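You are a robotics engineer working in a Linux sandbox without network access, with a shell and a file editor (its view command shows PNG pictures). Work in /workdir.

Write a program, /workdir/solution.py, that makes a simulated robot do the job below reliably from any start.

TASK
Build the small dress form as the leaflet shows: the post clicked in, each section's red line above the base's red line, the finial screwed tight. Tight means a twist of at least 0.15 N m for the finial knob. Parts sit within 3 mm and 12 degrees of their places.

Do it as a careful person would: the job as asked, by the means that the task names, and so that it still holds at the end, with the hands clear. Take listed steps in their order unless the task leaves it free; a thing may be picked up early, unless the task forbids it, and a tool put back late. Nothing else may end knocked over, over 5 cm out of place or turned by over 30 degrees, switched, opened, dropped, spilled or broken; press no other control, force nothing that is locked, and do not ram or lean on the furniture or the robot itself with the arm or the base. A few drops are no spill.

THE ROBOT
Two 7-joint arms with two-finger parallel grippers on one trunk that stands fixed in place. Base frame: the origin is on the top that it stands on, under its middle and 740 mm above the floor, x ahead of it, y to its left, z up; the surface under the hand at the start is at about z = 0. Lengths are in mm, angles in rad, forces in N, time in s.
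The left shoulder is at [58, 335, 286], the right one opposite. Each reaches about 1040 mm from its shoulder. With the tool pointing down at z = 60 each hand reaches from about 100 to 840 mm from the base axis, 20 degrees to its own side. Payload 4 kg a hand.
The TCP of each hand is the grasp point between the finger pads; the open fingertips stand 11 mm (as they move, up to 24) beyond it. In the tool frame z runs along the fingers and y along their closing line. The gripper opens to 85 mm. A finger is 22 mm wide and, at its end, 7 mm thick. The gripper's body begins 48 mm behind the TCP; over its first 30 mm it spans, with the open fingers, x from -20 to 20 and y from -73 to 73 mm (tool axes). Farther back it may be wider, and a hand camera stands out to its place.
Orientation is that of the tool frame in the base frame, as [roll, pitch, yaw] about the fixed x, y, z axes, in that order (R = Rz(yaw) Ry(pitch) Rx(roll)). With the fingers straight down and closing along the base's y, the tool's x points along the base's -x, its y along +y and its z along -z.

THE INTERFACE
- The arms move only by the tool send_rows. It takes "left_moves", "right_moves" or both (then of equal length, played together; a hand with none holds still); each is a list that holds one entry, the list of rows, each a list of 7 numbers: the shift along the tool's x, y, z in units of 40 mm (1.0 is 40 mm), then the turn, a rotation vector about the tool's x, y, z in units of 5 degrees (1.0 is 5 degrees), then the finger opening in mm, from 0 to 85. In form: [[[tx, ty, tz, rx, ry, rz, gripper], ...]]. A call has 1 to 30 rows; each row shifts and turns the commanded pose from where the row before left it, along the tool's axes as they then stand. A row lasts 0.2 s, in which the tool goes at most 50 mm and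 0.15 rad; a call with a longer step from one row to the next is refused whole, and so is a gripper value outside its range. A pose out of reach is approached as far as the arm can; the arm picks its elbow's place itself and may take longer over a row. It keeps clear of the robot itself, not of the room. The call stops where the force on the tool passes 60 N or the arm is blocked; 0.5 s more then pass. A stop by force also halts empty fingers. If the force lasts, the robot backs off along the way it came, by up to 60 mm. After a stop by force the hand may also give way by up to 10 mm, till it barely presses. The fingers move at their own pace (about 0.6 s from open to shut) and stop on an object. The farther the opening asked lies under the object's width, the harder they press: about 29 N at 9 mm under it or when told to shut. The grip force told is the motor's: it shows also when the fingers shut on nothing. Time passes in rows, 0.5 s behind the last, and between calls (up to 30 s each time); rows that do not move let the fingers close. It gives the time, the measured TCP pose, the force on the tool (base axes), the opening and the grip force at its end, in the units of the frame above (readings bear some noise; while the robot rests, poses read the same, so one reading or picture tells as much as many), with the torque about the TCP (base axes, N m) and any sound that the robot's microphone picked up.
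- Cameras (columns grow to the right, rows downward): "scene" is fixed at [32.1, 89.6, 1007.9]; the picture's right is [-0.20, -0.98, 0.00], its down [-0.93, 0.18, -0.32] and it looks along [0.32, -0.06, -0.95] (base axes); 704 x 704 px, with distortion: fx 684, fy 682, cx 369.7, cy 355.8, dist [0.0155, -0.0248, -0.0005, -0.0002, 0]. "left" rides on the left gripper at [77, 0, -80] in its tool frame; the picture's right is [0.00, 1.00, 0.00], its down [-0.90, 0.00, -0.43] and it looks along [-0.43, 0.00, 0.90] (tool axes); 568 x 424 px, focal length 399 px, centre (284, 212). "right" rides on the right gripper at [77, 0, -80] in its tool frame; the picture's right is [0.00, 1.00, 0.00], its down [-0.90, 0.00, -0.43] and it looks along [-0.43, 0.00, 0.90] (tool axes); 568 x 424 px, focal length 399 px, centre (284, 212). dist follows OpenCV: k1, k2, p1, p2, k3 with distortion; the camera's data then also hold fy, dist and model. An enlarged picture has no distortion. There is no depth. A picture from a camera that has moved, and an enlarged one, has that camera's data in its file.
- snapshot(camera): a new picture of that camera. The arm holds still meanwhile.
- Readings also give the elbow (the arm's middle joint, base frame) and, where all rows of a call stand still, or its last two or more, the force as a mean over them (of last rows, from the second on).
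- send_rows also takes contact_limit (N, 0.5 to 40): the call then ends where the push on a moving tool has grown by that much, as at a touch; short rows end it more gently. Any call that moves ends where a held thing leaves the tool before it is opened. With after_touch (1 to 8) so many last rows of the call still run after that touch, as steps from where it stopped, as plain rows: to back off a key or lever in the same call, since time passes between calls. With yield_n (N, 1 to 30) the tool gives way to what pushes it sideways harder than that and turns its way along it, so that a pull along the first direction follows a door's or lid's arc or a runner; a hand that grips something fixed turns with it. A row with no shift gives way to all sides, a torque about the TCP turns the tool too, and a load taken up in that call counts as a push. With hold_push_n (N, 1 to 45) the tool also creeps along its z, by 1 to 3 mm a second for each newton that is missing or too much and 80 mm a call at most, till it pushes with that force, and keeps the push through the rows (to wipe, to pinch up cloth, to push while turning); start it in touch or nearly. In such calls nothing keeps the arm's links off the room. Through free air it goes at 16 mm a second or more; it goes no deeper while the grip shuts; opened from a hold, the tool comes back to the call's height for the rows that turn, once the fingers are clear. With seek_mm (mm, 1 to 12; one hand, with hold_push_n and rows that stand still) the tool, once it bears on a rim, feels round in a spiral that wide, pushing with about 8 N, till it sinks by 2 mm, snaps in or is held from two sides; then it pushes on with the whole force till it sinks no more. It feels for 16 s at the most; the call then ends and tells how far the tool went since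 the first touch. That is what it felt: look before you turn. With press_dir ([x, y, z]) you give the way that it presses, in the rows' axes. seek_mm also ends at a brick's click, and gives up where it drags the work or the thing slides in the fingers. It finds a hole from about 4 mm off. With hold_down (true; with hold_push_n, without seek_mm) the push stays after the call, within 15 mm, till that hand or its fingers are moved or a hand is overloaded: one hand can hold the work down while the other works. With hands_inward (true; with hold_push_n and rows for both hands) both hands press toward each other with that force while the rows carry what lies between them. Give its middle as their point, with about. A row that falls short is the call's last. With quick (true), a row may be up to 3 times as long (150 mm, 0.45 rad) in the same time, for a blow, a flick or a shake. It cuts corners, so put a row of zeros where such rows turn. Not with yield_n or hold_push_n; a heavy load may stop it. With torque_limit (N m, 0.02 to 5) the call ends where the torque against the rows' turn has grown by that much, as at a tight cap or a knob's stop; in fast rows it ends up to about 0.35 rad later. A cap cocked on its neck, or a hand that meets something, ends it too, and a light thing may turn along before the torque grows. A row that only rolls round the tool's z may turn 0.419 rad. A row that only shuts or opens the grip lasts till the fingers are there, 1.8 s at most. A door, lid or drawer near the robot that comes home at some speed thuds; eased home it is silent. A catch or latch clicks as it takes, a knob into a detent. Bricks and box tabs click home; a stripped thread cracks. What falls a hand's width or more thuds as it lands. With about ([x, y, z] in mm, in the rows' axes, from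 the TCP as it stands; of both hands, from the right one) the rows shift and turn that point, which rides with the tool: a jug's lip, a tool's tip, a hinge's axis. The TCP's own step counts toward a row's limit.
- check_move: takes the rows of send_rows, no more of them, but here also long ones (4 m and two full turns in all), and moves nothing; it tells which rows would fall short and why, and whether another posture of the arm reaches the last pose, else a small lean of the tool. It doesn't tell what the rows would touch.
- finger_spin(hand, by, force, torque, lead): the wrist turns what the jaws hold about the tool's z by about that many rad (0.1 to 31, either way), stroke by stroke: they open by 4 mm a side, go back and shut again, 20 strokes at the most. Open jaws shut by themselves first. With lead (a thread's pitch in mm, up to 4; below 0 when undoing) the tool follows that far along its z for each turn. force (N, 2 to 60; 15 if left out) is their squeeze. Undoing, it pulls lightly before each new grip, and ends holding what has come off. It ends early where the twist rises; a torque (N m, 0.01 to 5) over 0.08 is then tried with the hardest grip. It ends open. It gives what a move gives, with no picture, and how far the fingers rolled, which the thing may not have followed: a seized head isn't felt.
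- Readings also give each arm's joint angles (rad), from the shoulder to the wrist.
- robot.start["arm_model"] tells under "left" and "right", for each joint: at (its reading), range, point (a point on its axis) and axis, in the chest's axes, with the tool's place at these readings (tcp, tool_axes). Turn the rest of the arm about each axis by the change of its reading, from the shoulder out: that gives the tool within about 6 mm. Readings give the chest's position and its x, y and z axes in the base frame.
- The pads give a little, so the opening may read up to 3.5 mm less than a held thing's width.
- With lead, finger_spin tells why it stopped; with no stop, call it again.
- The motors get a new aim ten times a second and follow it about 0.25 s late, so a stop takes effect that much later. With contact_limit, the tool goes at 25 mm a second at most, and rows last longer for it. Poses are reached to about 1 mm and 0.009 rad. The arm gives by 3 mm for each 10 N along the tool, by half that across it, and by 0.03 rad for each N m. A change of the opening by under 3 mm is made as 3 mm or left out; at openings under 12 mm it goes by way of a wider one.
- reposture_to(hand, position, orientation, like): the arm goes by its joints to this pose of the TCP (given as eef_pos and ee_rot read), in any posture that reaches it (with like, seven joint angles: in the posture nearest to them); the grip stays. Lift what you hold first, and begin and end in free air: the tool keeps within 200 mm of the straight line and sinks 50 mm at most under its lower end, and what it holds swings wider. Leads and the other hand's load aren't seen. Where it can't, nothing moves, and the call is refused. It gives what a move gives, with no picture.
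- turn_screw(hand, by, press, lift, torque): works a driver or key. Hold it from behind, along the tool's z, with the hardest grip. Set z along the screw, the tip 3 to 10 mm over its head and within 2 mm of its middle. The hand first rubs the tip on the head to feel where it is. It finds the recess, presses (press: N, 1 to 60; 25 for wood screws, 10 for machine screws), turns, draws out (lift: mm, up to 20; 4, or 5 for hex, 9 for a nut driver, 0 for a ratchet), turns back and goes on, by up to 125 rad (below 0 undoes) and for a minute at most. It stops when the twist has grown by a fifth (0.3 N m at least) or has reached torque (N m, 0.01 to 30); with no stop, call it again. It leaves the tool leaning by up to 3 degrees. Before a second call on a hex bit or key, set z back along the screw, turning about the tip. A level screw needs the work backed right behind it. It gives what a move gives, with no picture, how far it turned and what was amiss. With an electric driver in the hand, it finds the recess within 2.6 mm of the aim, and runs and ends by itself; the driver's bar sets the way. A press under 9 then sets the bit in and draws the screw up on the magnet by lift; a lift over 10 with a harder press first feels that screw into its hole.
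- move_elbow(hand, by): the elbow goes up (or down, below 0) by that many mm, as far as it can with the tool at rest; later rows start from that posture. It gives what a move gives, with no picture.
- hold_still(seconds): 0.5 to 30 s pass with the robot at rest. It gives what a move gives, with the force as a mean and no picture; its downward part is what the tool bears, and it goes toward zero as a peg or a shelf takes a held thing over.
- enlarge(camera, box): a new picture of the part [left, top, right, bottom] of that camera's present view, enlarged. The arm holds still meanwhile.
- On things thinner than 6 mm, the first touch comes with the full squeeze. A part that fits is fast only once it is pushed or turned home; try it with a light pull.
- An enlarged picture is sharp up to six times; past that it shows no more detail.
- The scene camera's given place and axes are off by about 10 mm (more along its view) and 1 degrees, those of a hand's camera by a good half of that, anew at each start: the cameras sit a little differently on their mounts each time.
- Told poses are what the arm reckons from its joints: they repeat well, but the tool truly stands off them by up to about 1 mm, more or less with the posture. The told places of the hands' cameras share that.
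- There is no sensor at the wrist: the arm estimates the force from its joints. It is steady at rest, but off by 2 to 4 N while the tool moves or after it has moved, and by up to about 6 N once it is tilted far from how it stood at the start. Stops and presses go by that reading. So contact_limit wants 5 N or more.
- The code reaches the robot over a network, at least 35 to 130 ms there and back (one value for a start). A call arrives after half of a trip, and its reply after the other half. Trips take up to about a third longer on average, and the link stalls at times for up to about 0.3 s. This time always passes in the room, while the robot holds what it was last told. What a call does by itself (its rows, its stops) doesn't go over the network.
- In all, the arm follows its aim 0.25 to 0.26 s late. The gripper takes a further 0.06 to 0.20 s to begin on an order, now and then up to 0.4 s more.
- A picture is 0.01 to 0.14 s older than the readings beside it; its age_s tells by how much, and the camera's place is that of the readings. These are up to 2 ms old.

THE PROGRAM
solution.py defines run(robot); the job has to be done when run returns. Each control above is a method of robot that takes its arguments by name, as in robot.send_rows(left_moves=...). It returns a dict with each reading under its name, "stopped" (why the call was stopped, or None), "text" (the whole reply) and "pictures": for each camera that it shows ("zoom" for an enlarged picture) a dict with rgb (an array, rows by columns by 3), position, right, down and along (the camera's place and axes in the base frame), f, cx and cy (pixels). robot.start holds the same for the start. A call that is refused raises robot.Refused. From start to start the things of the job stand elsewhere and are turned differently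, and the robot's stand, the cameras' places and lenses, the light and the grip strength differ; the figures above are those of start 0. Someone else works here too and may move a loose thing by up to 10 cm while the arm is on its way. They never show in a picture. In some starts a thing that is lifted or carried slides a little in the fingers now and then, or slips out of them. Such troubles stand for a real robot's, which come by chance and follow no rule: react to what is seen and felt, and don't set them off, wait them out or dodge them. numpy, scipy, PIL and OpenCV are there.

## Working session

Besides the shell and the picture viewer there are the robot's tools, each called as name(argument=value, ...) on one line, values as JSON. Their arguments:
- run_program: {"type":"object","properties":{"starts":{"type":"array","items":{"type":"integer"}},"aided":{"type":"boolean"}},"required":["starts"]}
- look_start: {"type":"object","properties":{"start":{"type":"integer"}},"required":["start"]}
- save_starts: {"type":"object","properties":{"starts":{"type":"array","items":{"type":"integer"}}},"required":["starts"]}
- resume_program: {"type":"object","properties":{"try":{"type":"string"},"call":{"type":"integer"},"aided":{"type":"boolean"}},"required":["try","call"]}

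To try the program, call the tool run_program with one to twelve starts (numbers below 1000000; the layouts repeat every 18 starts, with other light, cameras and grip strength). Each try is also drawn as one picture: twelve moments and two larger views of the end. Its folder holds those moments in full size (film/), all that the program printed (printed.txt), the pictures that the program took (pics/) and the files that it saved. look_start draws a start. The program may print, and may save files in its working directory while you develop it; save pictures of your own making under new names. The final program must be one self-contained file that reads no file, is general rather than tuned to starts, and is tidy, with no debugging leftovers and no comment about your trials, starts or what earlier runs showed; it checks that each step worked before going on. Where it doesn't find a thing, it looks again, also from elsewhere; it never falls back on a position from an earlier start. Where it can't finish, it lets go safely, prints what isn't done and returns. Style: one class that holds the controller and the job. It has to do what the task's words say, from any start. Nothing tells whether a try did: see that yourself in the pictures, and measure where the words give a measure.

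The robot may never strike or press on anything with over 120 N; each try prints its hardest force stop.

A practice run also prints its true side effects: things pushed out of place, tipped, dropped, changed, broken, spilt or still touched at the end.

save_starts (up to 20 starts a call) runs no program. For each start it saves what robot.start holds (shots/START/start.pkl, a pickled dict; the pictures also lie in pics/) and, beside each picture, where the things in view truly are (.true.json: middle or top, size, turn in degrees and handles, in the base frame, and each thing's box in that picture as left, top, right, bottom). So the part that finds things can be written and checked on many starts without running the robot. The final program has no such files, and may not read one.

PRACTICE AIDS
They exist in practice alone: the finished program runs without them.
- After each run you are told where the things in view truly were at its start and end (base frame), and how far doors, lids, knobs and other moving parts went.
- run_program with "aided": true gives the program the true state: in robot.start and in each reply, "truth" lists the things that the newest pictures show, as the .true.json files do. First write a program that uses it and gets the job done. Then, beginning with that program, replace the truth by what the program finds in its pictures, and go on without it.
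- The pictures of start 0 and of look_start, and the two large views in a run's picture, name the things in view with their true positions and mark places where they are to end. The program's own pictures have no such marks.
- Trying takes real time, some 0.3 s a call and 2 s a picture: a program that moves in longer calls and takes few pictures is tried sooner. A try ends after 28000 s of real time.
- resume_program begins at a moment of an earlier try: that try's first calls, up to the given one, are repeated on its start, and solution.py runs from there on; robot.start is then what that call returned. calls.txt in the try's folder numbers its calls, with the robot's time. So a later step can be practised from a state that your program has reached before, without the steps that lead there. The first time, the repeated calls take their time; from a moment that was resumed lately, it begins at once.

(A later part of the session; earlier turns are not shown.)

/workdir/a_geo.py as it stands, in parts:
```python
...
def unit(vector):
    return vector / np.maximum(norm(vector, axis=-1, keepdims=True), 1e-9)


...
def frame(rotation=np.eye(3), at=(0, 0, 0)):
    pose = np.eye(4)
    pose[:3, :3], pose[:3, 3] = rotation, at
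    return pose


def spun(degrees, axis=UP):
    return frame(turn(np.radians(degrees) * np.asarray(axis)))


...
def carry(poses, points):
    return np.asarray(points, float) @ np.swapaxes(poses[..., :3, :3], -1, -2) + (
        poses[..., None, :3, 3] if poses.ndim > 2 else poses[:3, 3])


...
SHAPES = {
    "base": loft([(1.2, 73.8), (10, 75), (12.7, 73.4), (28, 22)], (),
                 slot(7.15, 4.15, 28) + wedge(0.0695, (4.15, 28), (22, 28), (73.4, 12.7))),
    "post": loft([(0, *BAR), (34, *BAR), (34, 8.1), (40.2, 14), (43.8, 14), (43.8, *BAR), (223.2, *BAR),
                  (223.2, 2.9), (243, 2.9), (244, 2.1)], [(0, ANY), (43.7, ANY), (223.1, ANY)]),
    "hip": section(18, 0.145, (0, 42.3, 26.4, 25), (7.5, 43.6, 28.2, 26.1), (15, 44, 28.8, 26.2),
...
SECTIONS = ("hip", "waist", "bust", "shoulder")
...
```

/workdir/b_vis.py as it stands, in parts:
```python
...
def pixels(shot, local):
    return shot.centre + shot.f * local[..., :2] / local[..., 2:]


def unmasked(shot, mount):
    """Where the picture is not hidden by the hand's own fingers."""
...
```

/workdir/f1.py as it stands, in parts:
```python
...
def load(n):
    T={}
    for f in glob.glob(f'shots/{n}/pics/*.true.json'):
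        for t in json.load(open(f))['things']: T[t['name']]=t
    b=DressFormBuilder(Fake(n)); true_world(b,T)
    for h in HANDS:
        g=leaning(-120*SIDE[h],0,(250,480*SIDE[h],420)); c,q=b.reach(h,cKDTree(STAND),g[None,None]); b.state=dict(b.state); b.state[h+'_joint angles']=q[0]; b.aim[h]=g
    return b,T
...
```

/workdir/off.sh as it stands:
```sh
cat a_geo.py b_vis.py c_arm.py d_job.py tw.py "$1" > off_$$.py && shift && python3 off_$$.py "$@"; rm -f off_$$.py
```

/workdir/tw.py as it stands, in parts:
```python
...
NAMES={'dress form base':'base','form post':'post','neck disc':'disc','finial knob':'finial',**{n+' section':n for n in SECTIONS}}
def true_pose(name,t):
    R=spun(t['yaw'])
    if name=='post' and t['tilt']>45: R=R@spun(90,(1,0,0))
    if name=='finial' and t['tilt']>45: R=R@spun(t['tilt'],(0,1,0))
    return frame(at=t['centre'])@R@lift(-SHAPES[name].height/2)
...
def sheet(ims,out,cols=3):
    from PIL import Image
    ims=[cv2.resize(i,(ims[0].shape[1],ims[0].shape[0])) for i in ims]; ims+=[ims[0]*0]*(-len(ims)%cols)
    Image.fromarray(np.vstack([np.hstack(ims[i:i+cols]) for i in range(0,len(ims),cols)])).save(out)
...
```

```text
   fit 6 calibrate 0.62 [367.94  50.21  18.36] tilt 0.4 yaw -98.1
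   fit 7 calibrate 0.47 [366.85  52.02  19.87] tilt 0.5 yaw -98.1
   fit 8 calibrate 0.54 [361.12  58.6   19.95] tilt 0.9 yaw -98.1
   fit 9 calibrate 0.57 [364.68  67.23  20.89] tilt 0.8 yaw -97.9
   fit 10 calibrate 0.58 [372.72  67.86  21.  ] tilt 0.3 yaw -98.6
   fit 11 calibrate 0.53 [377.68  63.92  20.94] tilt 0.2 yaw -98.4
right [ 6.4  -4.09  4.95] [-0.94  7.78  0.87] [369.75  60.16   0.01] [0.42 0.28 0.4  0.46 0.19 0.67] 6
left 0 True
left 180 True
left 90 True
left -90 True
right 0 True
right 180 True
right -90 True
right 90 True

start 115: the program ran to its end; ended at 170 s after 100 calls; force stops 0; side effects: none; picture: runs/022_start115/film.png
truly, at the start (base frame, mm): dress form base middle [319.0, 8.0, 14.0], turned -97.0 degrees; hip section middle [334.0, 249.0, 32.0], turned 84.0 degrees; waist section middle [426.0, 202.0, 29.0], turned 98.0 degrees; bust section middle [166.0, 201.0, 26.0], turned -19.0 degrees; shoulder section middle [340.0, 358.0, 33.0], turned 97.0 degrees; neck disc middle [299.0, -209.0, 14.0], turned -74.0 degrees; form post middle [347.0, -240.0, 27.0], turned 0.0 degrees; dress form leaflet middle [562.0, 10.0, 133.0], turned -90.0 degrees; post parts board middle [302.0, -240.0, 14.0], turned -90.0 degrees; torso parts board middle [302.0, 260.0, 5.0], turned -90.0 degrees; blue sample shorts middle [300.0, 543.0, 31.0], its own corners (two of the hem, then the upper outer ends) [[258.0, 503.0, 1.0], [385.0, 531.0, 2.0], [350.0, 580.0, 2.0], [214.0, 590.0, 1.0]], the middle of its top edge [303.0, 651.0, 4.0], 23% lying open
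truly, at the end (base frame, mm): dress form base middle [319.0, 8.0, 14.0], turned -97.0 degrees; hip section middle [334.0, 249.0, 32.0], turned 84.0 degrees; waist section middle [426.0, 202.0, 29.0], turned 98.0 degrees; bust section middle [166.0, 201.0, 26.0], turned -19.0 degrees; shoulder section middle [340.0, 358.0, 33.0], turned 97.0 degrees; neck disc middle [299.0, -209.0, 14.0], turned -74.0 degrees; form post middle [347.0, -240.0, 27.0], turned 0.0 degrees; finial knob middle [149.0, -182.0, 13.0], turned 113.0 degrees; blue sample shorts middle [300.0, 543.0, 31.0], its own corners (two of the hem, then the upper outer ends) [[258.0, 503.0, 1.0], [385.0, 531.0, 2.0], [350.0, 580.0, 2.0], [214.0, 590.0, 1.0]], the middle of its top edge [303.0, 651.0, 4.0], 23% lying open
True
   t 18.1 left [299.4, 229.5, 514.5] F [0.9, -0.3, -0.6] M [0.1, 0.15, -0.22] w 85.2 0.2 q [-0.532, -0.485, -0.473, 1.538, -0.234, 1.592, 0.003] | None | []
True
   t 31.0 right [299.5, -230.4, 514.0] F [1.9, -2.4, 0.7] M [0.37, 0.18, 0.23] w 85.2 0.0 q [0.325, -0.365, -0.183, 1.552, 0.14, 1.562, -0.48] | None | []
   fit 0 calibrate 0.75 [320.14  15.37  20.61] tilt 0.5 yaw -97.5
   fit 1 calibrate 0.68 [318.67  12.65  23.27] tilt 0.6 yaw -97.5
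   fit 2 calibrate 0.68 [315.59  10.81  23.32] tilt 0.5 yaw -97.3
   fit 3 calibrate 0.72 [315.2    7.48  22.7 ] tilt 0.6 yaw -97.1
   fit 4 calibrate 0.64 [319.14   6.06  24.72] tilt 0.5 yaw -97.1
   fit 5 calibrate 0.6 [320.79   7.96  23.09] tilt 0.5 yaw -96.7
left [ 0.13 -5.47  7.16] [ -0.29 -11.     0.42] [318.21   9.04  -0.01] [0.81 1.05 0.96 0.49 0.37 0.59] 6
   fit 6 calibrate 0.76 [313.27  13.23  17.06] tilt 0.7 yaw -97.9
   fit 7 calibrate 0.73 [314.16  12.74  15.03] tilt 0.6 yaw -97.7
   fit 8 calibrate 0.69 [321.17  14.44  15.1 ] tilt 0.7 yaw -97.7
   fit 9 calibrate 0.75 [326.31   9.24  14.6 ] tilt 0.4 yaw -97.9
   fit 10 calibrate 0.73 [324.78   2.49  14.55] tilt 0.6 yaw -97.6
   fit 11 calibrate 0.67 [321.63  -0.1   12.7 ] tilt 1.0 yaw -98.0
right [-0.92  2.86  3.73] [-12.25  -2.98  -4.86] [319.36   7.37  -0.  ] [0.24 0.39 0.33 0.45 0.16 0.5 ] 6
left 0 True
left 180 True
left 90 True
left -90 True
right 0 True
right 180 True
right -90 True
right 90 True

start 116: the program ran to its end; ended at 166 s after 100 calls; force stops 0; side effects: none; picture: runs/022_start116/film.png
truly, at the start (base frame, mm): dress form base middle [215.0, 55.0, 14.0], turned 165.0 degrees; hip section middle [187.0, 439.0, 32.0], turned -38.0 degrees; waist section middle [332.0, 260.0, 32.0], turned 20.0 degrees; bust section middle [200.0, 262.0, 30.0], turned -28.0 degrees; shoulder section middle [410.0, 388.0, 24.0], turned 141.0 degrees; neck disc middle [218.0, -160.0, 14.0], turned -104.0 degrees; form post middle [297.0, -190.0, 27.0], turned 0.0 degrees; dress form leaflet middle [514.0, 76.0, 133.0], turned -89.0 degrees; post parts board middle [252.0, -190.0, 14.0], turned -90.0 degrees; blue sample shorts middle [249.0, 593.0, 31.0], its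 own corners (two of the hem, then the upper outer ends) [[208.0, 553.0, 1.0], [335.0, 581.0, 2.0], [299.0, 630.0, 2.0], [164.0, 640.0, 1.0]], the middle of its top edge [253.0, 701.0, 4.0], 23% lying open; torso parts board middle [256.0, 329.0, 5.0], turned -93.0 degrees
truly, at the end (base frame, mm): dress form base middle [215.0, 55.0, 14.0], turned 165.0 degrees; hip section middle [187.0, 439.0, 32.0], turned -38.0 degrees; waist section middle [332.0, 260.0, 32.0], turned 20.0 degrees; bust section middle [200.0, 262.0, 30.0], turned -28.0 degrees; shoulder section middle [410.0, 388.0, 24.0], turned 141.0 degrees; neck disc middle [218.0, -160.0, 14.0], turned -104.0 degrees; form post middle [297.0, -190.0, 27.0], turned 0.0 degrees; finial knob middle [158.0, -173.0, 22.0], turned -118.0 degrees; blue sample shorts middle [249.0, 593.0, 31.0], its own corners (two of the hem, then the upper outer ends) [[208.0, 553.0, 1.0], [335.0, 581.0, 2.0], [299.0, 630.0, 2.0], [164.0, 640.0, 1.0]], the middle of its top edge [253.0, 701.0, 4.0], 23% lying open; torso parts board middle [256.0, 329.0, 5.0], turned -93.0 degrees
True
   t 15.5 left [299.2, 229.7, 514.3] F [1.8, 4.1, 0.9] M [-0.44, 0.37, -0.23] w 85.3 0.1 q [0.04, -0.386, -0.309, 1.543, 0.033, 1.557, -0.346] | None | []
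True
   t 25.7 right [298.9, -230.3, 514.3] F [1.5, -3.1, 0.1] M [0.25, 0.22, 0.3] w 85.3 0.1 q [-0.098, -0.405, -0.354, 1.545, -0.03, 1.553, -0.265] | None | []
   fit 0 calibrate 0.66 [211.38  50.34  11.85] tilt 0.8 yaw 165.3
   fit 1 calibrate 0.65 [212.73  54.32  10.69] tilt 1.1 yaw 164.9
   fit 2 calibrate 0.58 [215.4   52.99  10.57] tilt 0.8 yaw 164.9
   fit 3 calibrate 0.55 [218.48  53.71  11.4 ] tilt 0.5 yaw 165.5
   fit 4 calibrate 0.65 [217.39  56.87  10.3 ] tilt 1.0 yaw 164.9
   fit 5 calibrate 0.61 [215.52  57.58  10.92] tilt 1.0 yaw 164.5
left [-4.34  1.85 -1.71] [-8.25 16.2   1.03] [215.11  55.49   0.01] [0.84 0.67 0.61 0.3  0.53 1.02] 6
   fit 6 calibrate 0.71 [215.17  55.38  20.39] tilt 0.6 yaw 165.7
   fit 7 calibrate 0.7 [211.77  56.14  20.21] tilt 1.2 yaw 165.8
   fit 8 calibrate 0.66 [214.11  58.03  20.  ] tilt 0.6 yaw 165.7
   fit 9 calibrate 0.73 [217.33  56.65  19.37] tilt 0.7 yaw 165.9
   fit 10 calibrate 0.6 [218.71  53.26  21.06] tilt 0.9 yaw 166.4
   fit 11 calibrate 0.57 [217.57  50.36  18.77] tilt 0.3 yaw 166.2
right [3.21 2.25 6.88] [  6.19 -10.01   0.1 ] [214.81  54.66   0.01] [0.67 0.24 0.57 0.06 0.51 0.79] 6
left 0 True
left 180 True
left 90 True
left -90 True
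right 0 True
right 180 True
right -90 True
right 90 True

start 117: the program ran to its end; ended at 168 s after 100 calls; force stops 0; side effects: none; picture: runs/022_start117/film.png
truly, at the start (base frame, mm): dress form base middle [317.0, -36.0, 14.0], turned 66.0 degrees; hip section middle [298.0, 323.0, 32.0], turned 49.0 degrees; waist section middle [455.0, 166.0, 32.0], turned -75.0 degrees; bust section middle [259.0, 199.0, 29.0], turned 172.0 degrees; shoulder section middle [516.0, 298.0, 29.0], turned 83.0 degrees; neck disc middle [284.0, -214.0, 14.0], turned -65.0 degrees; form post middle [425.0, -297.0, 27.0], turned 1.0 degrees; finial knob middle [349.0, -391.0, 22.0], turned 94.0 degrees; torso parts board middle [380.0, 218.0, 5.0], turned -94.0 degrees; dress form leaflet middle [612.0, -40.0, 133.0], turned -90.0 degrees; post parts board middle [380.0, -298.0, 14.0], turned -89.0 degrees; blue sample shorts middle [350.0, 493.0, 31.0], its own corners (two of the hem, then the upper outer ends) [[308.0, 453.0, 1.0], [435.0, 481.0, 2.0], [400.0, 530.0, 2.0], [264.0, 540.0, 1.0]], the middle of its top edge [353.0, 601.0, 4.0], 23% lying open
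truly, at the end (base frame, mm): dress form base middle [317.0, -36.0, 14.0], turned 66.0 degrees; hip section middle [298.0, 323.0, 32.0], turned 49.0 degrees; waist section middle [455.0, 166.0, 32.0], turned -75.0 degrees; bust section middle [259.0, 199.0, 29.0], turned 172.0 degrees; shoulder section middle [516.0, 298.0, 29.0], turned 83.0 degrees; neck disc middle [284.0, -214.0, 14.0], turned -65.0 degrees; form post middle [425.0, -297.0, 27.0], turned 1.0 degrees; finial knob middle [349.0, -391.0, 22.0], turned 94.0 degrees; blue sample shorts middle [350.0, 493.0, 31.0], its own corners (two of the hem, then the upper outer ends) [[308.0, 453.0, 1.0], [435.0, 481.0, 2.0], [400.0, 530.0, 2.0], [264.0, 540.0, 1.0]], the middle of its top edge [353.0, 601.0, 4.0], 23% lying open
True
   t 19.9 left [299.3, 230.3, 514.2] F [-1.1, 0.7, 0.7] M [-0.05, 0.08, -0.02] w 85.1 0.0 q [-0.202, -0.421, -0.384, 1.543, -0.079, 1.557, -0.199] | None | []
True
   t 32.7 right [299.5, -230.1, 514.4] F [-0.3, -1.1, -0.4] M [0.11, -0.2, 0.07] w 85.1 0.0 q [0.082, -0.382, -0.288, 1.545, 0.047, 1.553, -0.363] | None | []
   fit 0 calibrate 0.69 [317.83 -33.9   19.29] tilt 0.6 yaw 66.3
   fit 1 calibrate 0.65 [315.71 -35.21  20.12] tilt 0.8 yaw 66.2
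   fit 2 calibrate 0.67 [315.61 -36.33  20.13] tilt 0.5 yaw 66.2
   fit 3 calibrate 0.62 [316.71 -37.18  19.99] tilt 0.4 yaw 66.1
   fit 4 calibrate 0.64 [318.07 -36.61  19.94] tilt 0.4 yaw 66.2
   fit 5 calibrate 0.51 [318.93 -33.87  19.78] tilt 0.2 yaw 66.0
left [-1.73 -0.99  5.69] [3.3  2.05 4.19] [316.69 -35.78  -0.  ] [0.2  0.33 0.21 0.34 0.35 0.17] 6
   fit 6 calibrate 0.6 [319.69 -39.78  11.48] tilt 1.2 yaw 66.6
   fit 7 calibrate 0.54 [321.16 -39.59  14.63] tilt 0.6 yaw 66.4
   fit 8 calibrate 0.56 [315.18 -40.58  14.44] tilt 0.3 yaw 66.3
   fit 9 calibrate 0.53 [312.32 -34.89  15.56] tilt 0.3 yaw 65.7
   fit 10 calibrate 0.54 [314.55 -31.46  15.95] tilt 0.6 yaw 66.8
   fit 11 calibrate 0.53 [317.1  -30.4   16.89] tilt 0.6 yaw 66.3
right [ 1.36 -5.23 -1.44] [-1.88  3.07  4.15] [317.44 -35.36   0.  ] [1.01 0.45 0.61 1.06 0.62 1.22] 6
left 0 True
left 180 True
left 90 True
left -90 True
right 0 True
right 180 True
right -90 True
right 90 True

start 118: the program ran to its end; ended at 172 s after 100 calls; force stops 0; side effects: none; picture: runs/022_start118/film.png
truly, at the start (base frame, mm): dress form base middle [405.0, -90.0, 14.0], turned -94.0 degrees; hip section middle [237.0, 234.0, 32.0], turned 40.0 degrees; waist section middle [403.0, 173.0, 32.0], turned 5.0 degrees; bust section middle [252.0, 144.0, 30.0], turned -171.0 degrees; shoulder section middle [441.0, 278.0, 33.0], turned -178.0 degrees; neck disc middle [259.0, -249.0, 14.0], turned -21.0 degrees; form post middle [385.0, -370.0, 27.0], turned -3.0 degrees; finial knob middle [566.0, -430.0, 14.0], turned -13.0 degrees; dress form leaflet middle [607.0, -59.0, 133.0], turned -89.0 degrees; post parts board middle [340.0, -368.0, 14.0], turned -93.0 degrees; torso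 parts board middle [346.0, 191.0, 5.0], turned -84.0 degrees; blue sample shorts middle [349.0, 443.0, 31.0], its own corners (two of the hem, then the upper outer ends) [[308.0, 403.0, 1.0], [435.0, 431.0, 2.0], [400.0, 480.0, 2.0], [264.0, 490.0, 1.0]], the middle of its top edge [353.0, 551.0, 4.0], 23% lying open
truly, at the end (base frame, mm): dress form base middle [405.0, -90.0, 14.0], turned -94.0 degrees; hip section middle [237.0, 234.0, 32.0], turned 40.0 degrees; waist section middle [403.0, 173.0, 32.0], turned 5.0 degrees; bust section middle [252.0, 144.0, 30.0], turned -171.0 degrees; shoulder section middle [441.0, 278.0, 33.0], turned -178.0 degrees; neck disc middle [259.0, -249.0, 14.0], turned -21.0 degrees; form post middle [385.0, -370.0, 27.0], turned -3.0 degrees; finial knob middle [566.0, -430.0, 14.0], turned -13.0 degrees; blue sample shorts middle [349.0, 443.0, 31.0], its own corners (two of the hem, then the upper outer ends) [[308.0, 403.0, 1.0], [435.0, 431.0, 2.0], [400.0, 480.0, 2.0], [264.0, 490.0, 1.0]], the middle of its top edge [353.0, 551.0, 4.0], 23% lying open; post parts board middle [340.0, -368.0, 14.0], turned -93.0 degrees
True
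   t 22.9 left [299.3, 229.6, 514.7] F [-2.0, 1.7, -1.5] M [-0.37, -0.13, -0.13] w 85.1 0.1 q [-0.202, -0.417, -0.393, 1.538, -0.073, 1.562, -0.208] | None | []
True
   t 33.2 right [299.2, -230.1, 514.3] F [1.6, -1.2, 0.1] M [0.17, 0.09, -0.04] w 85.1 0.0 q [-0.11, -0.403, -0.361, 1.539, -0.031, 1.559, -0.258] | None | []
   fit 0 calibrate 0.64 [399.35 -84.78  12.31] tilt 0.2 yaw -93.6
   fit 1 calibrate 0.57 [401.67 -85.21  12.41] tilt 0.1 yaw -93.8
   fit 2 calibrate 0.6 [399.49 -90.54  12.49] tilt 0.5 yaw -93.6
   fit 3 calibrate 0.55 [403.93 -95.59  13.59] tilt 0.6 yaw -93.8
   fit 4 calibrate 0.54 [410.06 -93.47  13.59] tilt 0.5 yaw -93.1
   fit 5 calibrate 0.54 [410.84 -92.11  11.71] tilt 0.6 yaw -92.9
left [-3.9   0.23 -0.9 ] [-6.24 -7.31  0.99] [405.51 -89.47   0.01] [0.4  0.4  0.6  0.44 0.26 0.82] 6
   fit 6 calibrate 0.7 [411.01 -86.3   16.59] tilt 0.5 yaw -93.4
   fit 7 calibrate 0.7 [409.07 -85.69  17.71] tilt 0.8 yaw -93.3
   fit 8 calibrate 0.68 [411.48 -90.43  17.62] tilt 0.3 yaw -93.3
   fit 9 calibrate 0.69 [408.53 -95.35  17.45] tilt 0.5 yaw -93.5
   fit 10 calibrate 0.62 [404.16 -95.68  19.62] tilt 0.2 yaw -93.6
   fit 11 calibrate 0.66 [401.88 -94.8   18.72] tilt 0.3 yaw -93.8
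right [-4.2  -0.16  3.55] [ 5.11 -4.82  8.38] [406.12 -90.66  -0.01] [0.14 0.58 0.88 0.41 0.17 0.6 ] 6
left 0 True
left 180 True
left 90 True
left -90 True
right 0 True
right 180 True
right -90 True
right 90 True

start 119: the program ran to its end; ended at 172 s after 100 calls; force stops 0; side effects: none; picture: runs/022_start119/film.png
truly, at the start (base frame, mm): dress form base middle [351.0, -42.0, 14.0], turned -11.0 degrees; hip section middle [254.0, 334.0, 32.0], turned -136.0 degrees; waist section middle [302.0, 178.0, 32.0], turned -135.0 degrees; bust section middle [197.0, 178.0, 27.0], turned 80.0 degrees; shoulder section middle [458.0, 262.0, 30.0], turned -105.0 degrees; form post middle [330.0, -331.0, 27.0], turned -19.0 degrees; dress form leaflet middle [562.0, -40.0, 133.0], turned -90.0 degrees; post parts board middle [287.0, -316.0, 14.0], turned -109.0 degrees; torso parts board middle [324.0, 219.0, 5.0], turned -97.0 degrees
truly, at the end (base frame, mm): dress form base middle [351.0, -42.0, 14.0], turned -11.0 degrees; hip section middle [254.0, 334.0, 32.0], turned -136.0 degrees; waist section middle [302.0, 178.0, 32.0], turned -135.0 degrees; bust section middle [197.0, 178.0, 27.0], turned 80.0 degrees; shoulder section middle [458.0, 262.0, 30.0], turned -105.0 degrees; neck disc middle [219.0, -388.0, 14.0], turned 72.0 degrees; form post middle [330.0, -331.0, 27.0], turned -19.0 degrees; finial knob middle [235.0, -248.0, 22.0], turned 58.0 degrees; blue sample shorts middle [300.0, 493.0, 31.0], its own corners (two of the hem, then the upper outer ends) [[258.0, 453.0, 1.0], [385.0, 481.0, 2.0], [350.0, 530.0, 2.0], [214.0, 540.0, 1.0]], the middle of its top edge [303.0, 601.0, 4.0], 23% lying open
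True
   t 20.1 left [299.6, 230.0, 514.0] F [-1.6, 3.4, 0.3] M [-0.57, -0.27, -0.17] w 85.1 0.1 q [-0.218, -0.419, -0.394, 1.541, -0.082, 1.559, -0.195] | None | []
True
   t 33.1 right [299.2, -229.6, 514.7] F [0.8, -0.1, -1.8] M [0.15, -0.18, 0.04] w 85.1 0.1 q [0.061, -0.382, -0.304, 1.541, 0.044, 1.557, -0.36] | None | []
   fit 0 calibrate 0.67 [353.32 -41.12  18.94] tilt 0.4 yaw -10.7
   fit 1 calibrate 0.67 [351.27 -43.73  19.84] tilt 0.9 yaw -10.4
   fit 2 calibrate 0.63 [352.1  -42.22  19.97] tilt 0.4 yaw -10.5
   fit 3 calibrate 0.64 [352.06 -41.6   21.78] tilt 0.9 yaw -10.7
   fit 4 calibrate 0.59 [350.8  -40.56  21.93] tilt 0.4 yaw -10.9
   fit 5 calibrate 0.65 [350.88 -40.19  20.58] tilt 0.4 yaw -10.5
left [ 2.84 -0.83  5.84] [ 5.59 -5.9   0.52] [350.83 -42.26   0.  ] [0.41 0.6  0.84 0.57 0.59 0.57] 6
   fit 6 calibrate 0.69 [346.23 -48.69  18.62] tilt 0.2 yaw -10.9
   fit 7 calibrate 0.68 [345.36 -47.47  18.46] tilt 0.4 yaw -10.8
   fit 8 calibrate 0.61 [343.32 -40.    18.62] tilt 0.2 yaw -10.9
   fit 9 calibrate 0.63 [350.1  -33.58  20.68] tilt 0.5 yaw -11.3
   fit 10 calibrate 0.76 [356.62 -36.4   18.52] tilt 0.3 yaw -11.0
   fit 11 calibrate 0.67 [359.91 -41.8   17.95] tilt 0.3 yaw -11.1
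right [ 6.63 -0.64  5.28] [-3.05  4.01 -3.93] [351.13 -42.01   0.  ] [0.54 0.6  0.98 0.25 0.52 0.54] 6
left 0 True
left 180 True
left 90 True
left -90 True
right 0 True
right 180 True
right -90 True
right 90 True
```

```bash
cd /workdir && cat >> tw.py <<'EOF'
def data(n):
    import glob
    return pickle.load(open(glob.glob(f'/workdir/runs/*_start{n}/data.pkl')[0],'rb'))
EOF
cat > f4.py <<'EOF'
ims=[]
for n in (108,111):
    ims+=[v['wide'].rgb for v in data(n)['views']]
sheet([cv2.resize(i,(480,358),interpolation=cv2.INTER_AREA) for i in ims],'v/a.png',4)
EOF
sh off.sh f4.py
```

```text
(no output)
```

View /workdir/v/a.png

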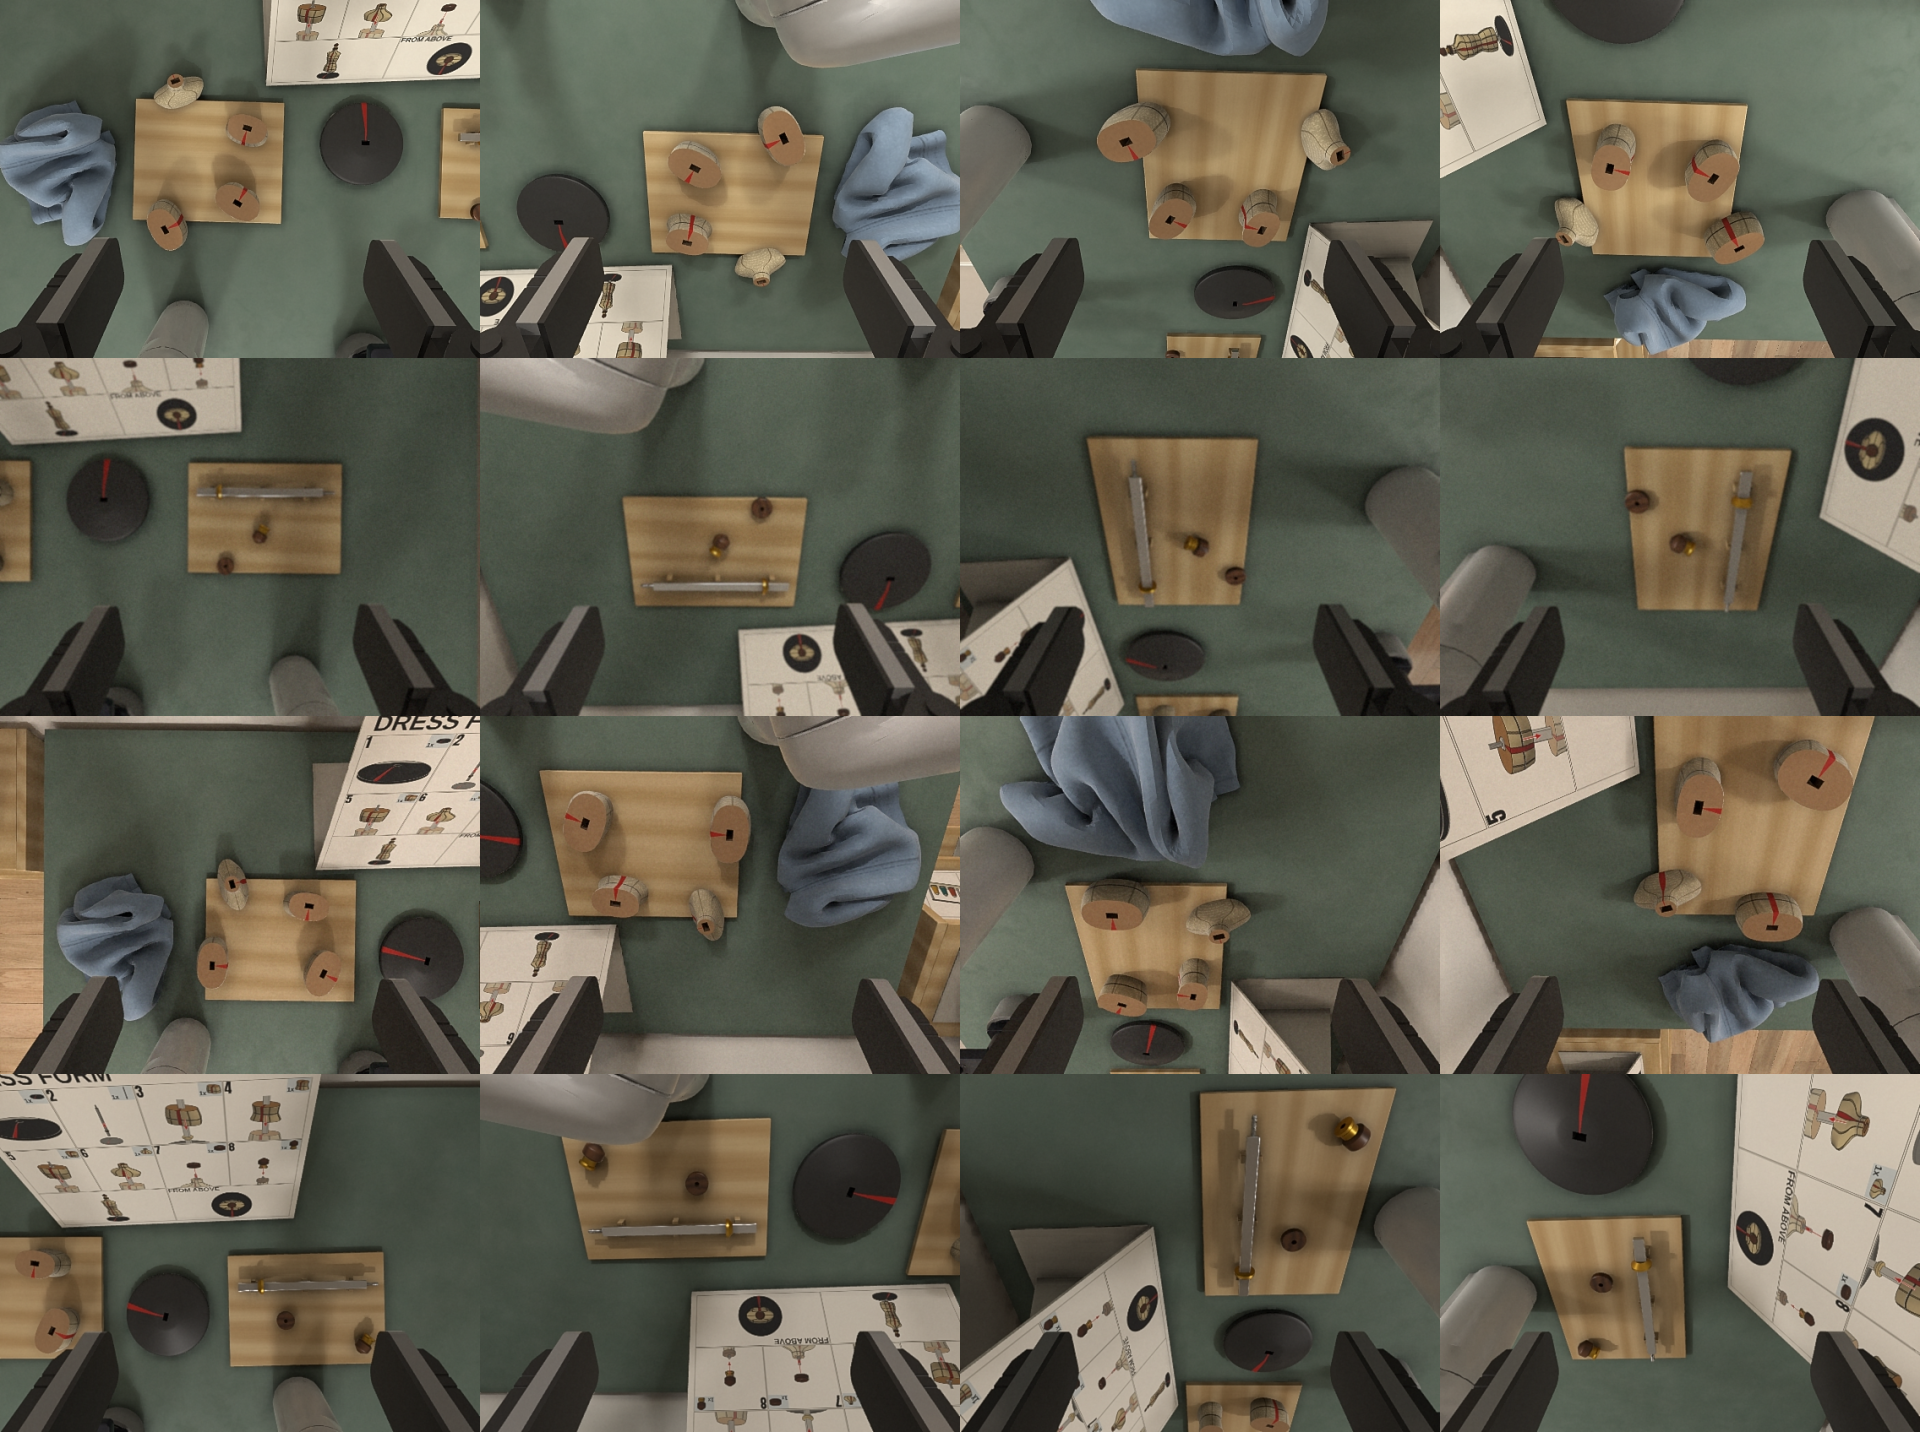

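```bash
cd /workdir && cat > f5.py <<'EOF'
import matplotlib
EOF
python3 f5.py 2>&1 | tail -1; cat > f5.py <<'EOF'
def logc(rgb):
    l=np.log(cv2.GaussianBlur(rgb.astype(np.float32),(0,0),1.0)+6)
    return np.dstack([l[...,0]-l[...,1],l[...,2]-l[...,1],l[...,1]])
S={}
for n in range(108,120):
    D=data(n); T=D['T']; P={NAMES[k]:true_pose(NAMES[k],t) for k,t in T.items() if k in NAMES}
    for v in D['views']:
        s=v['wide']; c=logc(s.rgb); m=D['mounts'][s.hand]; um=unmasked(s,m)>0
        g=(c[...,0]<-0.05)&(c[...,1]<0.05)&um; ref=np.median(c[g],0)
        if v['yaw']==0:
            z=list(v['zoom'].values())[0]; 
            print(n,s.hand,ref,round(g.mean(),2))
        c=c-ref
        def add(k,pts):
            L=carry(inv(s.told@m),np.atleast_2d(pts)); uv=pixels(s,L).round().astype(int)
            ok=(uv>=0).all(1)&(uv<[568,424]).all(1); uv=uv[ok]; uv=uv[um[uv[:,1],uv[:,0]]]
            S.setdefault(k,[]).append(c[uv[:,1],uv[:,0]])
        S.setdefault('table',[]).append(c[g][::3000])
        eye=(s.told@m)[:3,3]
        for k in ('hip','waist','bust'):
            add('cork',carry(P[k],[(x,y,SHAPES[k].height) for x in(-22,22) for y in (-8,8)]))
        for k in SECTIONS:
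            sh=SHAPES[k]; pts=carry(P[k],sh.points[4:-4:3,::6].reshape(-1,3)); nr=sh.normals[4:-4:3,::6].reshape(-1,3)@P[k][:3,:3].T
            ok=((unit(eye-pts)*nr).sum(1)>0.45)&(np.abs(sh.points[4:-4:3,::6].reshape(-1,3)[:,2]-20)<12); add('linen',pts[ok][::3]) if ok.any() else 0
        add('black',carry(P['base'],[(45,0,20),(-45,0,20),(0,45,20),(30,30,20)]))
        add('red',carry(P['base'],[(0,-60,16),(0,-50,19)]))
        if s.hand=='right':
            add('walnut',carry(P['disc'],[(9,0,10),(-9,0,10),(0,9,10)])); p=carry(P['finial'],[(0,0,22),(0,0,5)]); add('walnut',p[0]+10*unit(eye-p[0])); add('brass',p[1]+8*unit(eye-p[1]))
            add('brass',carry(P['post'],(0,12,41))); add('steel',carry(P['post'],[(0,4,z) for z in (15,70,100,150,190)]))
        t=T['post parts board']; add('wood',carry(frame(at=[*t['centre'][:2],9])@spun(t['yaw']),[(x,y,0) for x in range(-120,121,40) for y in (-10,10,85)]))
        t=T['dress form leaflet']; add('paper',carry(frame(at=[*t['centre'][:2],0])@spun(t['yaw']),[(x,-96.5+135*.08,265*.08) for x in range(-190,190,38)]))
        if s.hand=='left': add('blue',np.array(T['blue sample shorts']['centre'])+[(0,0,20),(30,0,20),(-30,0,20)])
im=np.full((700,1400,3),255,np.uint8)
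col=dict(table=(0,160,0),cork=(220,100,40),linen=(150,150,0),black=(0,0,0),red=(255,0,0),walnut=(120,0,120),brass=(255,200,0),steel=(0,200,255),wood=(255,150,200),paper=(150,150,150),blue=(0,0,255))
for k,v in S.items():
    v=np.vstack(v); print(k,len(v),np.median(v,0),np.percentile(v,10,0),np.percentile(v,90,0))
    for p in v[::max(1,len(v)//300)]:
        cv2.circle(im,(int(100+p[0]*400),int(200-p[1]*400)),2,col[k],-1); cv2.circle(im,(int(800+p[0]*400),int(350-p[2]*250)),2,col[k],-1)
sheet([im],'v/a.png',1)
EOF
sh off.sh f5.py
```

```text
ModuleNotFoundError: No module named 'matplotlib'
108 left [-0.1  -0.14  4.64] 0.49
108 right [-0.09 -0.15  4.41] 0.55
109 left [-0.09 -0.15  4.86] 0.48
109 right [-0.07 -0.18  4.8 ] 0.4
110 left [-0.07 -0.19  4.73] 0.52
110 right [-0.1  -0.15  4.72] 0.53
111 left [-0.07 -0.15  4.53] 0.36
111 right [-0.09 -0.14  4.42] 0.38
112 left [-0.12 -0.09  4.45] 0.47
112 right [-0.11 -0.09  4.4 ] 0.51
113 left [-0.11 -0.13  4.77] 0.45
113 right [-0.13 -0.08  4.55] 0.46
114 left [-0.11 -0.08  4.51] 0.46
114 right [-0.13 -0.08  4.48] 0.56
115 left [-0.12 -0.11  4.58] 0.47
115 right [-0.13 -0.1   4.61] 0.52
116 left [-0.15 -0.11  4.62] 0.39
116 right [-0.14 -0.14  4.75] 0.51
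117 left [-0.06 -0.19  4.66] 0.15
117 right [-0.14 -0.1   4.59] 0.56
118 left [-0.12 -0.11  4.7 ] 0.45
118 right [-0.1  -0.1   4.87] 0.52
119 left [-0.14 -0.12  4.81] 0.47
119 right [-0.09 -0.17  4.78] 0.51
table 3559 [-0. -0. -0.] [-0.01 -0.02 -0.24] [0.02 0.02 0.17]
cork 609 [ 0.36 -0.2   0.14] [ 0.34 -0.21  0.03] [ 0.38 -0.18  0.27]
linen 1003 [ 0.22 -0.11  0.04] [ 0.2  -0.16 -0.4 ] [ 0.26 -0.07  0.43]
black 297 [ 0.15  0.07 -0.61] [ 0.13  0.05 -0.7 ] [ 0.16  0.09 -0.37]
red 144 [ 1.12  0.02 -0.59] [ 0.82 -0.02 -0.8 ] [ 1.27  0.05 -0.38]
wood 1110 [ 0.28 -0.2   0.29] [ 0.26 -0.24  0.06] [ 0.31 -0.17  0.46]
paper 670 [0.15 0.05 0.68] [ 0.13  0.04 -0.66] [0.16 0.08 0.79]
blue 130 [-0.    0.23  0.1 ] [-0.02  0.21 -0.4 ] [0.02 0.26 0.34]
walnut 190 [ 0.44 -0.16 -0.51] [ 0.39 -0.23 -0.71] [ 0.48 -0.09 -0.33]
brass 96 [ 0.41 -0.83 -0.11] [ 0.36 -1.03 -0.61] [ 0.44 -0.19  0.09]
steel 240 [0.17 0.03 0.2 ] [0.15 0.01 0.11] [0.19 0.05 0.41]
```

View /workdir/v/a.png

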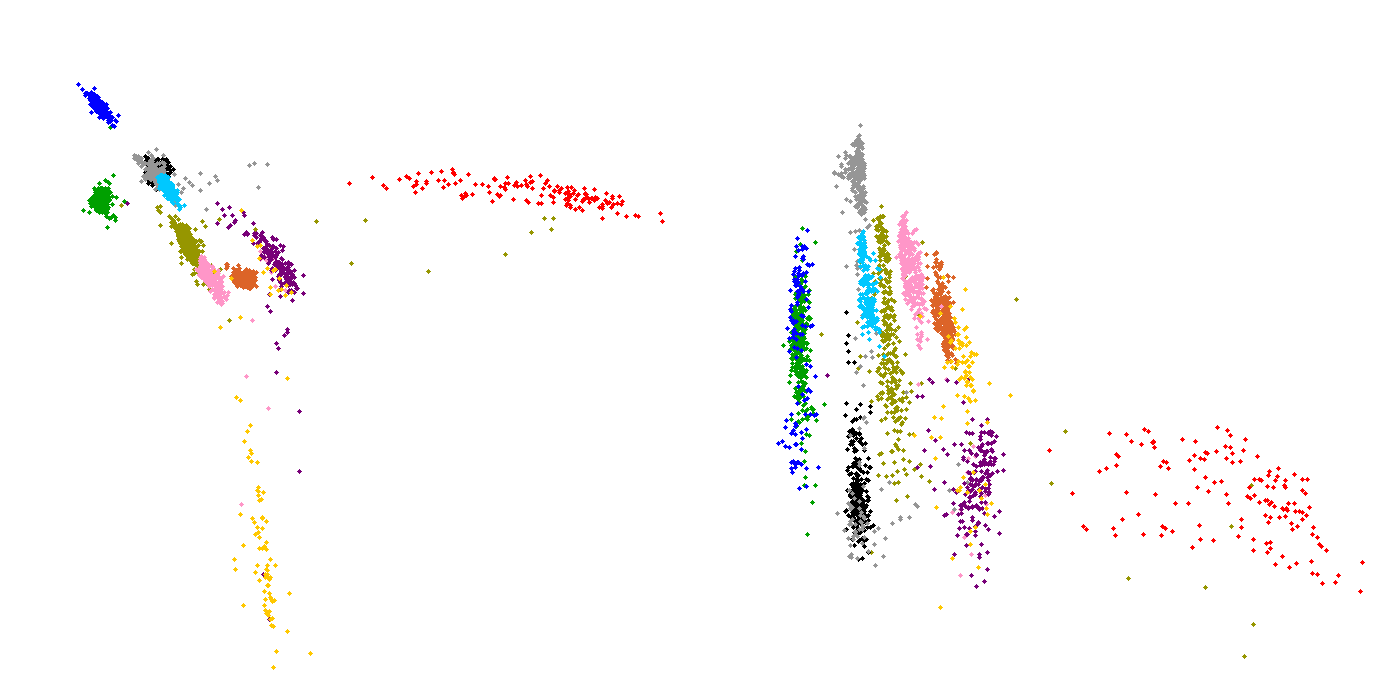

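```bash
cd /workdir && cat > f5.py <<'EOF'
def logc(rgb):
    l=np.log(cv2.GaussianBlur(rgb.astype(np.float32),(0,0),1.0)+6)
    return np.dstack([l[...,0]-l[...,1],l[...,2]-l[...,1],l[...,1]])
for n in (108,109,117):
    D=data(n)
    for v in D['views']:
        s=v['wide']; c=logc(s.rgb); g=(c[...,0]<-0.02)&(c[...,1]<0.0); out=[np.median(c[g],0)]
        for k,z in list(v['zoom'].items())[-2:]:
            box=s.centre+(np.array([[0,0],[567,423]])-z.centre)*s.f/z.f; (a,b),(cc,d)=box.round().astype(int).clip(0)
            out.append(np.median(logc(z.rgb),(0,1))-np.median(c[b:d,a:cc],(0,1)))
        print(n,s.hand,*out, np.allclose(z.told,s.told))
EOF
sh off.sh f5.py
```

```text
108 left [-0.1  -0.14  4.65] [-0.01  0.    0.09] [ 0.   -0.    0.15] False
108 left [-0.1  -0.14  4.68] [-0.    0.    0.13] [0.   0.   0.11] False
108 left [-0.1  -0.14  4.57] [-0.    0.    0.21] [-0.    0.    0.17] False
108 left [-0.1  -0.14  4.74] [-0.01  0.    0.07] [-0.   -0.    0.11] False
108 right [-0.09 -0.15  4.42] [-0.05  0.01  0.26] [-0.   -0.    0.01] False
108 right [-0.09 -0.15  4.47] [-0.01  0.    0.15] [-0.   -0.   -0.02] False
108 right [-0.08 -0.15  4.44] [-0.01  0.    0.17] [-0.01 -0.    0.07] False
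108 right [-0.09 -0.15  4.48] [-0.    0.    0.24] [-0.01  0.    0.11] False
109 left [-0.09 -0.15  4.86] [-0.02  0.01  0.03] [ 0.   -0.    0.23] False
109 left [-0.09 -0.16  4.75] [-0.02 -0.    0.22] [0.   0.   0.37] False
109 left [-0.08 -0.16  4.75] [-0.04  0.02  0.24] [ 0.   -0.    0.36] False
109 left [-0.08 -0.15  4.77] [-0.01  0.01  0.15] [ 0.   -0.    0.29] False
109 right [-0.06 -0.18  4.79] [-0.01  0.02  0.15] [-0.    0.    0.06] False
109 right [-0.07 -0.18  4.69] [-0.    0.02  0.23] [-0.    0.01  0.27] False
109 right [-0.06 -0.18  4.78] [-0.01  0.03  0.29] [-0.    0.01  0.1 ] False
109 right [-0.06 -0.18  4.71] [-0.01  0.03  0.32] [-0.    0.01  0.16] False
117 left [-0.04 -0.19  4.62] [-0.06  0.07  0.03] [-0.   -0.    0.15] False
117 left [-0.05 -0.19  4.48] [ 0.   -0.    0.07] [-0.    0.    0.27] False
117 left [-0.04 -0.19  4.52] [-0.    0.01  0.18] [-0.    0.    0.27] False
117 left [-0.04 -0.19  4.59] [-0.01  0.01  0.08] [-0.    0.    0.29] False
117 right [-0.14 -0.1   4.59] [-0.01  0.    0.27] [-0.01 -0.    0.19] False
117 right [-0.14 -0.1   4.61] [-0.01  0.    0.17] [-0.   -0.    0.12] False
117 right [-0.14 -0.1   4.57] [-0.01  0.    0.33] [-0.01  0.    0.27] False
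117 right [-0.14 -0.1   4.64] [-0.   -0.    0.18] [-0.01  0.    0.2 ] False
```

```bash
cd /workdir && cat > f4.py <<'EOF'
ims=[]
D=data(112)
for k in SECTIONS:
    ims+=[v['zoom'][k].rgb[40:384,112:456] for v in D['views'] if k in v['zoom']]
sheet([cv2.resize(i,(344,344),interpolation=cv2.INTER_AREA) for i in ims],'v/a.png',4)
EOF
sh off.sh f4.py; cat shapefit.py | head -80
```

```text
from vis import *
import pickle
from scipy.spatial import cKDTree
np.set_printoptions(precision=3,suppress=True,linewidth=200)
def shapefit(make,p,ps,poses,shots,mounts,slack,reaches,anchor=None):
    """poses: one per shot, each tied to anchor with slack."""
    p=np.array(p,float); p0=p.copy(); ps=np.array(ps,float); n=len(p); poses=list(poses); anchor=anchor or list(poses)
    for reach in reaches:
        sh=make(p); dsh=[make(p+np.eye(n)[j]*ps[j]*0.05) for j in range(n)]
        N=n+6*len(shots); blocks=[]
        for i,(s,M) in enumerate(zip(shots,mounts)):
            m=match(sh,poses[i],s,M,reach); tc=inv(s['told']@M)@poses[i]
            J=np.zeros((len(m['uv']),N)); J[:,n+6*i:n+6*i+6]=np.hstack([m['across'],np.cross(m['points'],m['across'])])
            for j in range(n):
                P,A,K=outline(dsh[j],inv(tc)[:3,3]); uv=pixels(s,carry(tc,P)); nn=(A@tc[:3,:3].T)[:,:2]; nn=unit(nn)
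                d,k=cKDTree(np.column_stack([uv,K*100,nn*8])).query(np.column_stack([m['uv'],m['kinds']*100,m['flat']*8]))
                mid=unit(m['flat']+nn[k]); v=((uv[k]-m['uv'])*mid).sum(1)/m['scale']/(ps[j]*0.05)
                J[:,j]=np.where((d<14)&(np.abs(v*ps[j])<6*max(ps[j],1)),v,0)
            blocks.append((J,m['gaps'],m['clear']))
        J,G,C=[np.vstack(x) for x in zip(*blocks)]
        stiff=1/np.concatenate([ps]+[slack]*len(shots))**2
        drift=np.concatenate([p-p0]+[untwist(inv(a)@b) for a,b in zip(anchor,poses)]); ch=np.zeros(N)
        for w in reach*np.array([.7,.5,.4,.3,.25,.25]):
            miss=G-(J@ch)[:,None]; like=C*np.exp(-.5*(miss/w)**2); W=like.max(1); miss=miss[np.arange(len(miss)),like.argmax(1)]
            S=J.T*W/(2*w)**2; ch+=np.linalg.solve(S@J+np.diag(stiff),S@miss-stiff*(drift+ch))
        p+=ch[:n]; poses=[P@twist(ch[n+6*i:n+6*i+6]) for i,P in enumerate(poses)]
        print(reach,round(W.mean(),3),round(np.sqrt((W*miss**2).sum()/W.sum()),3),p)
    return p,poses
```

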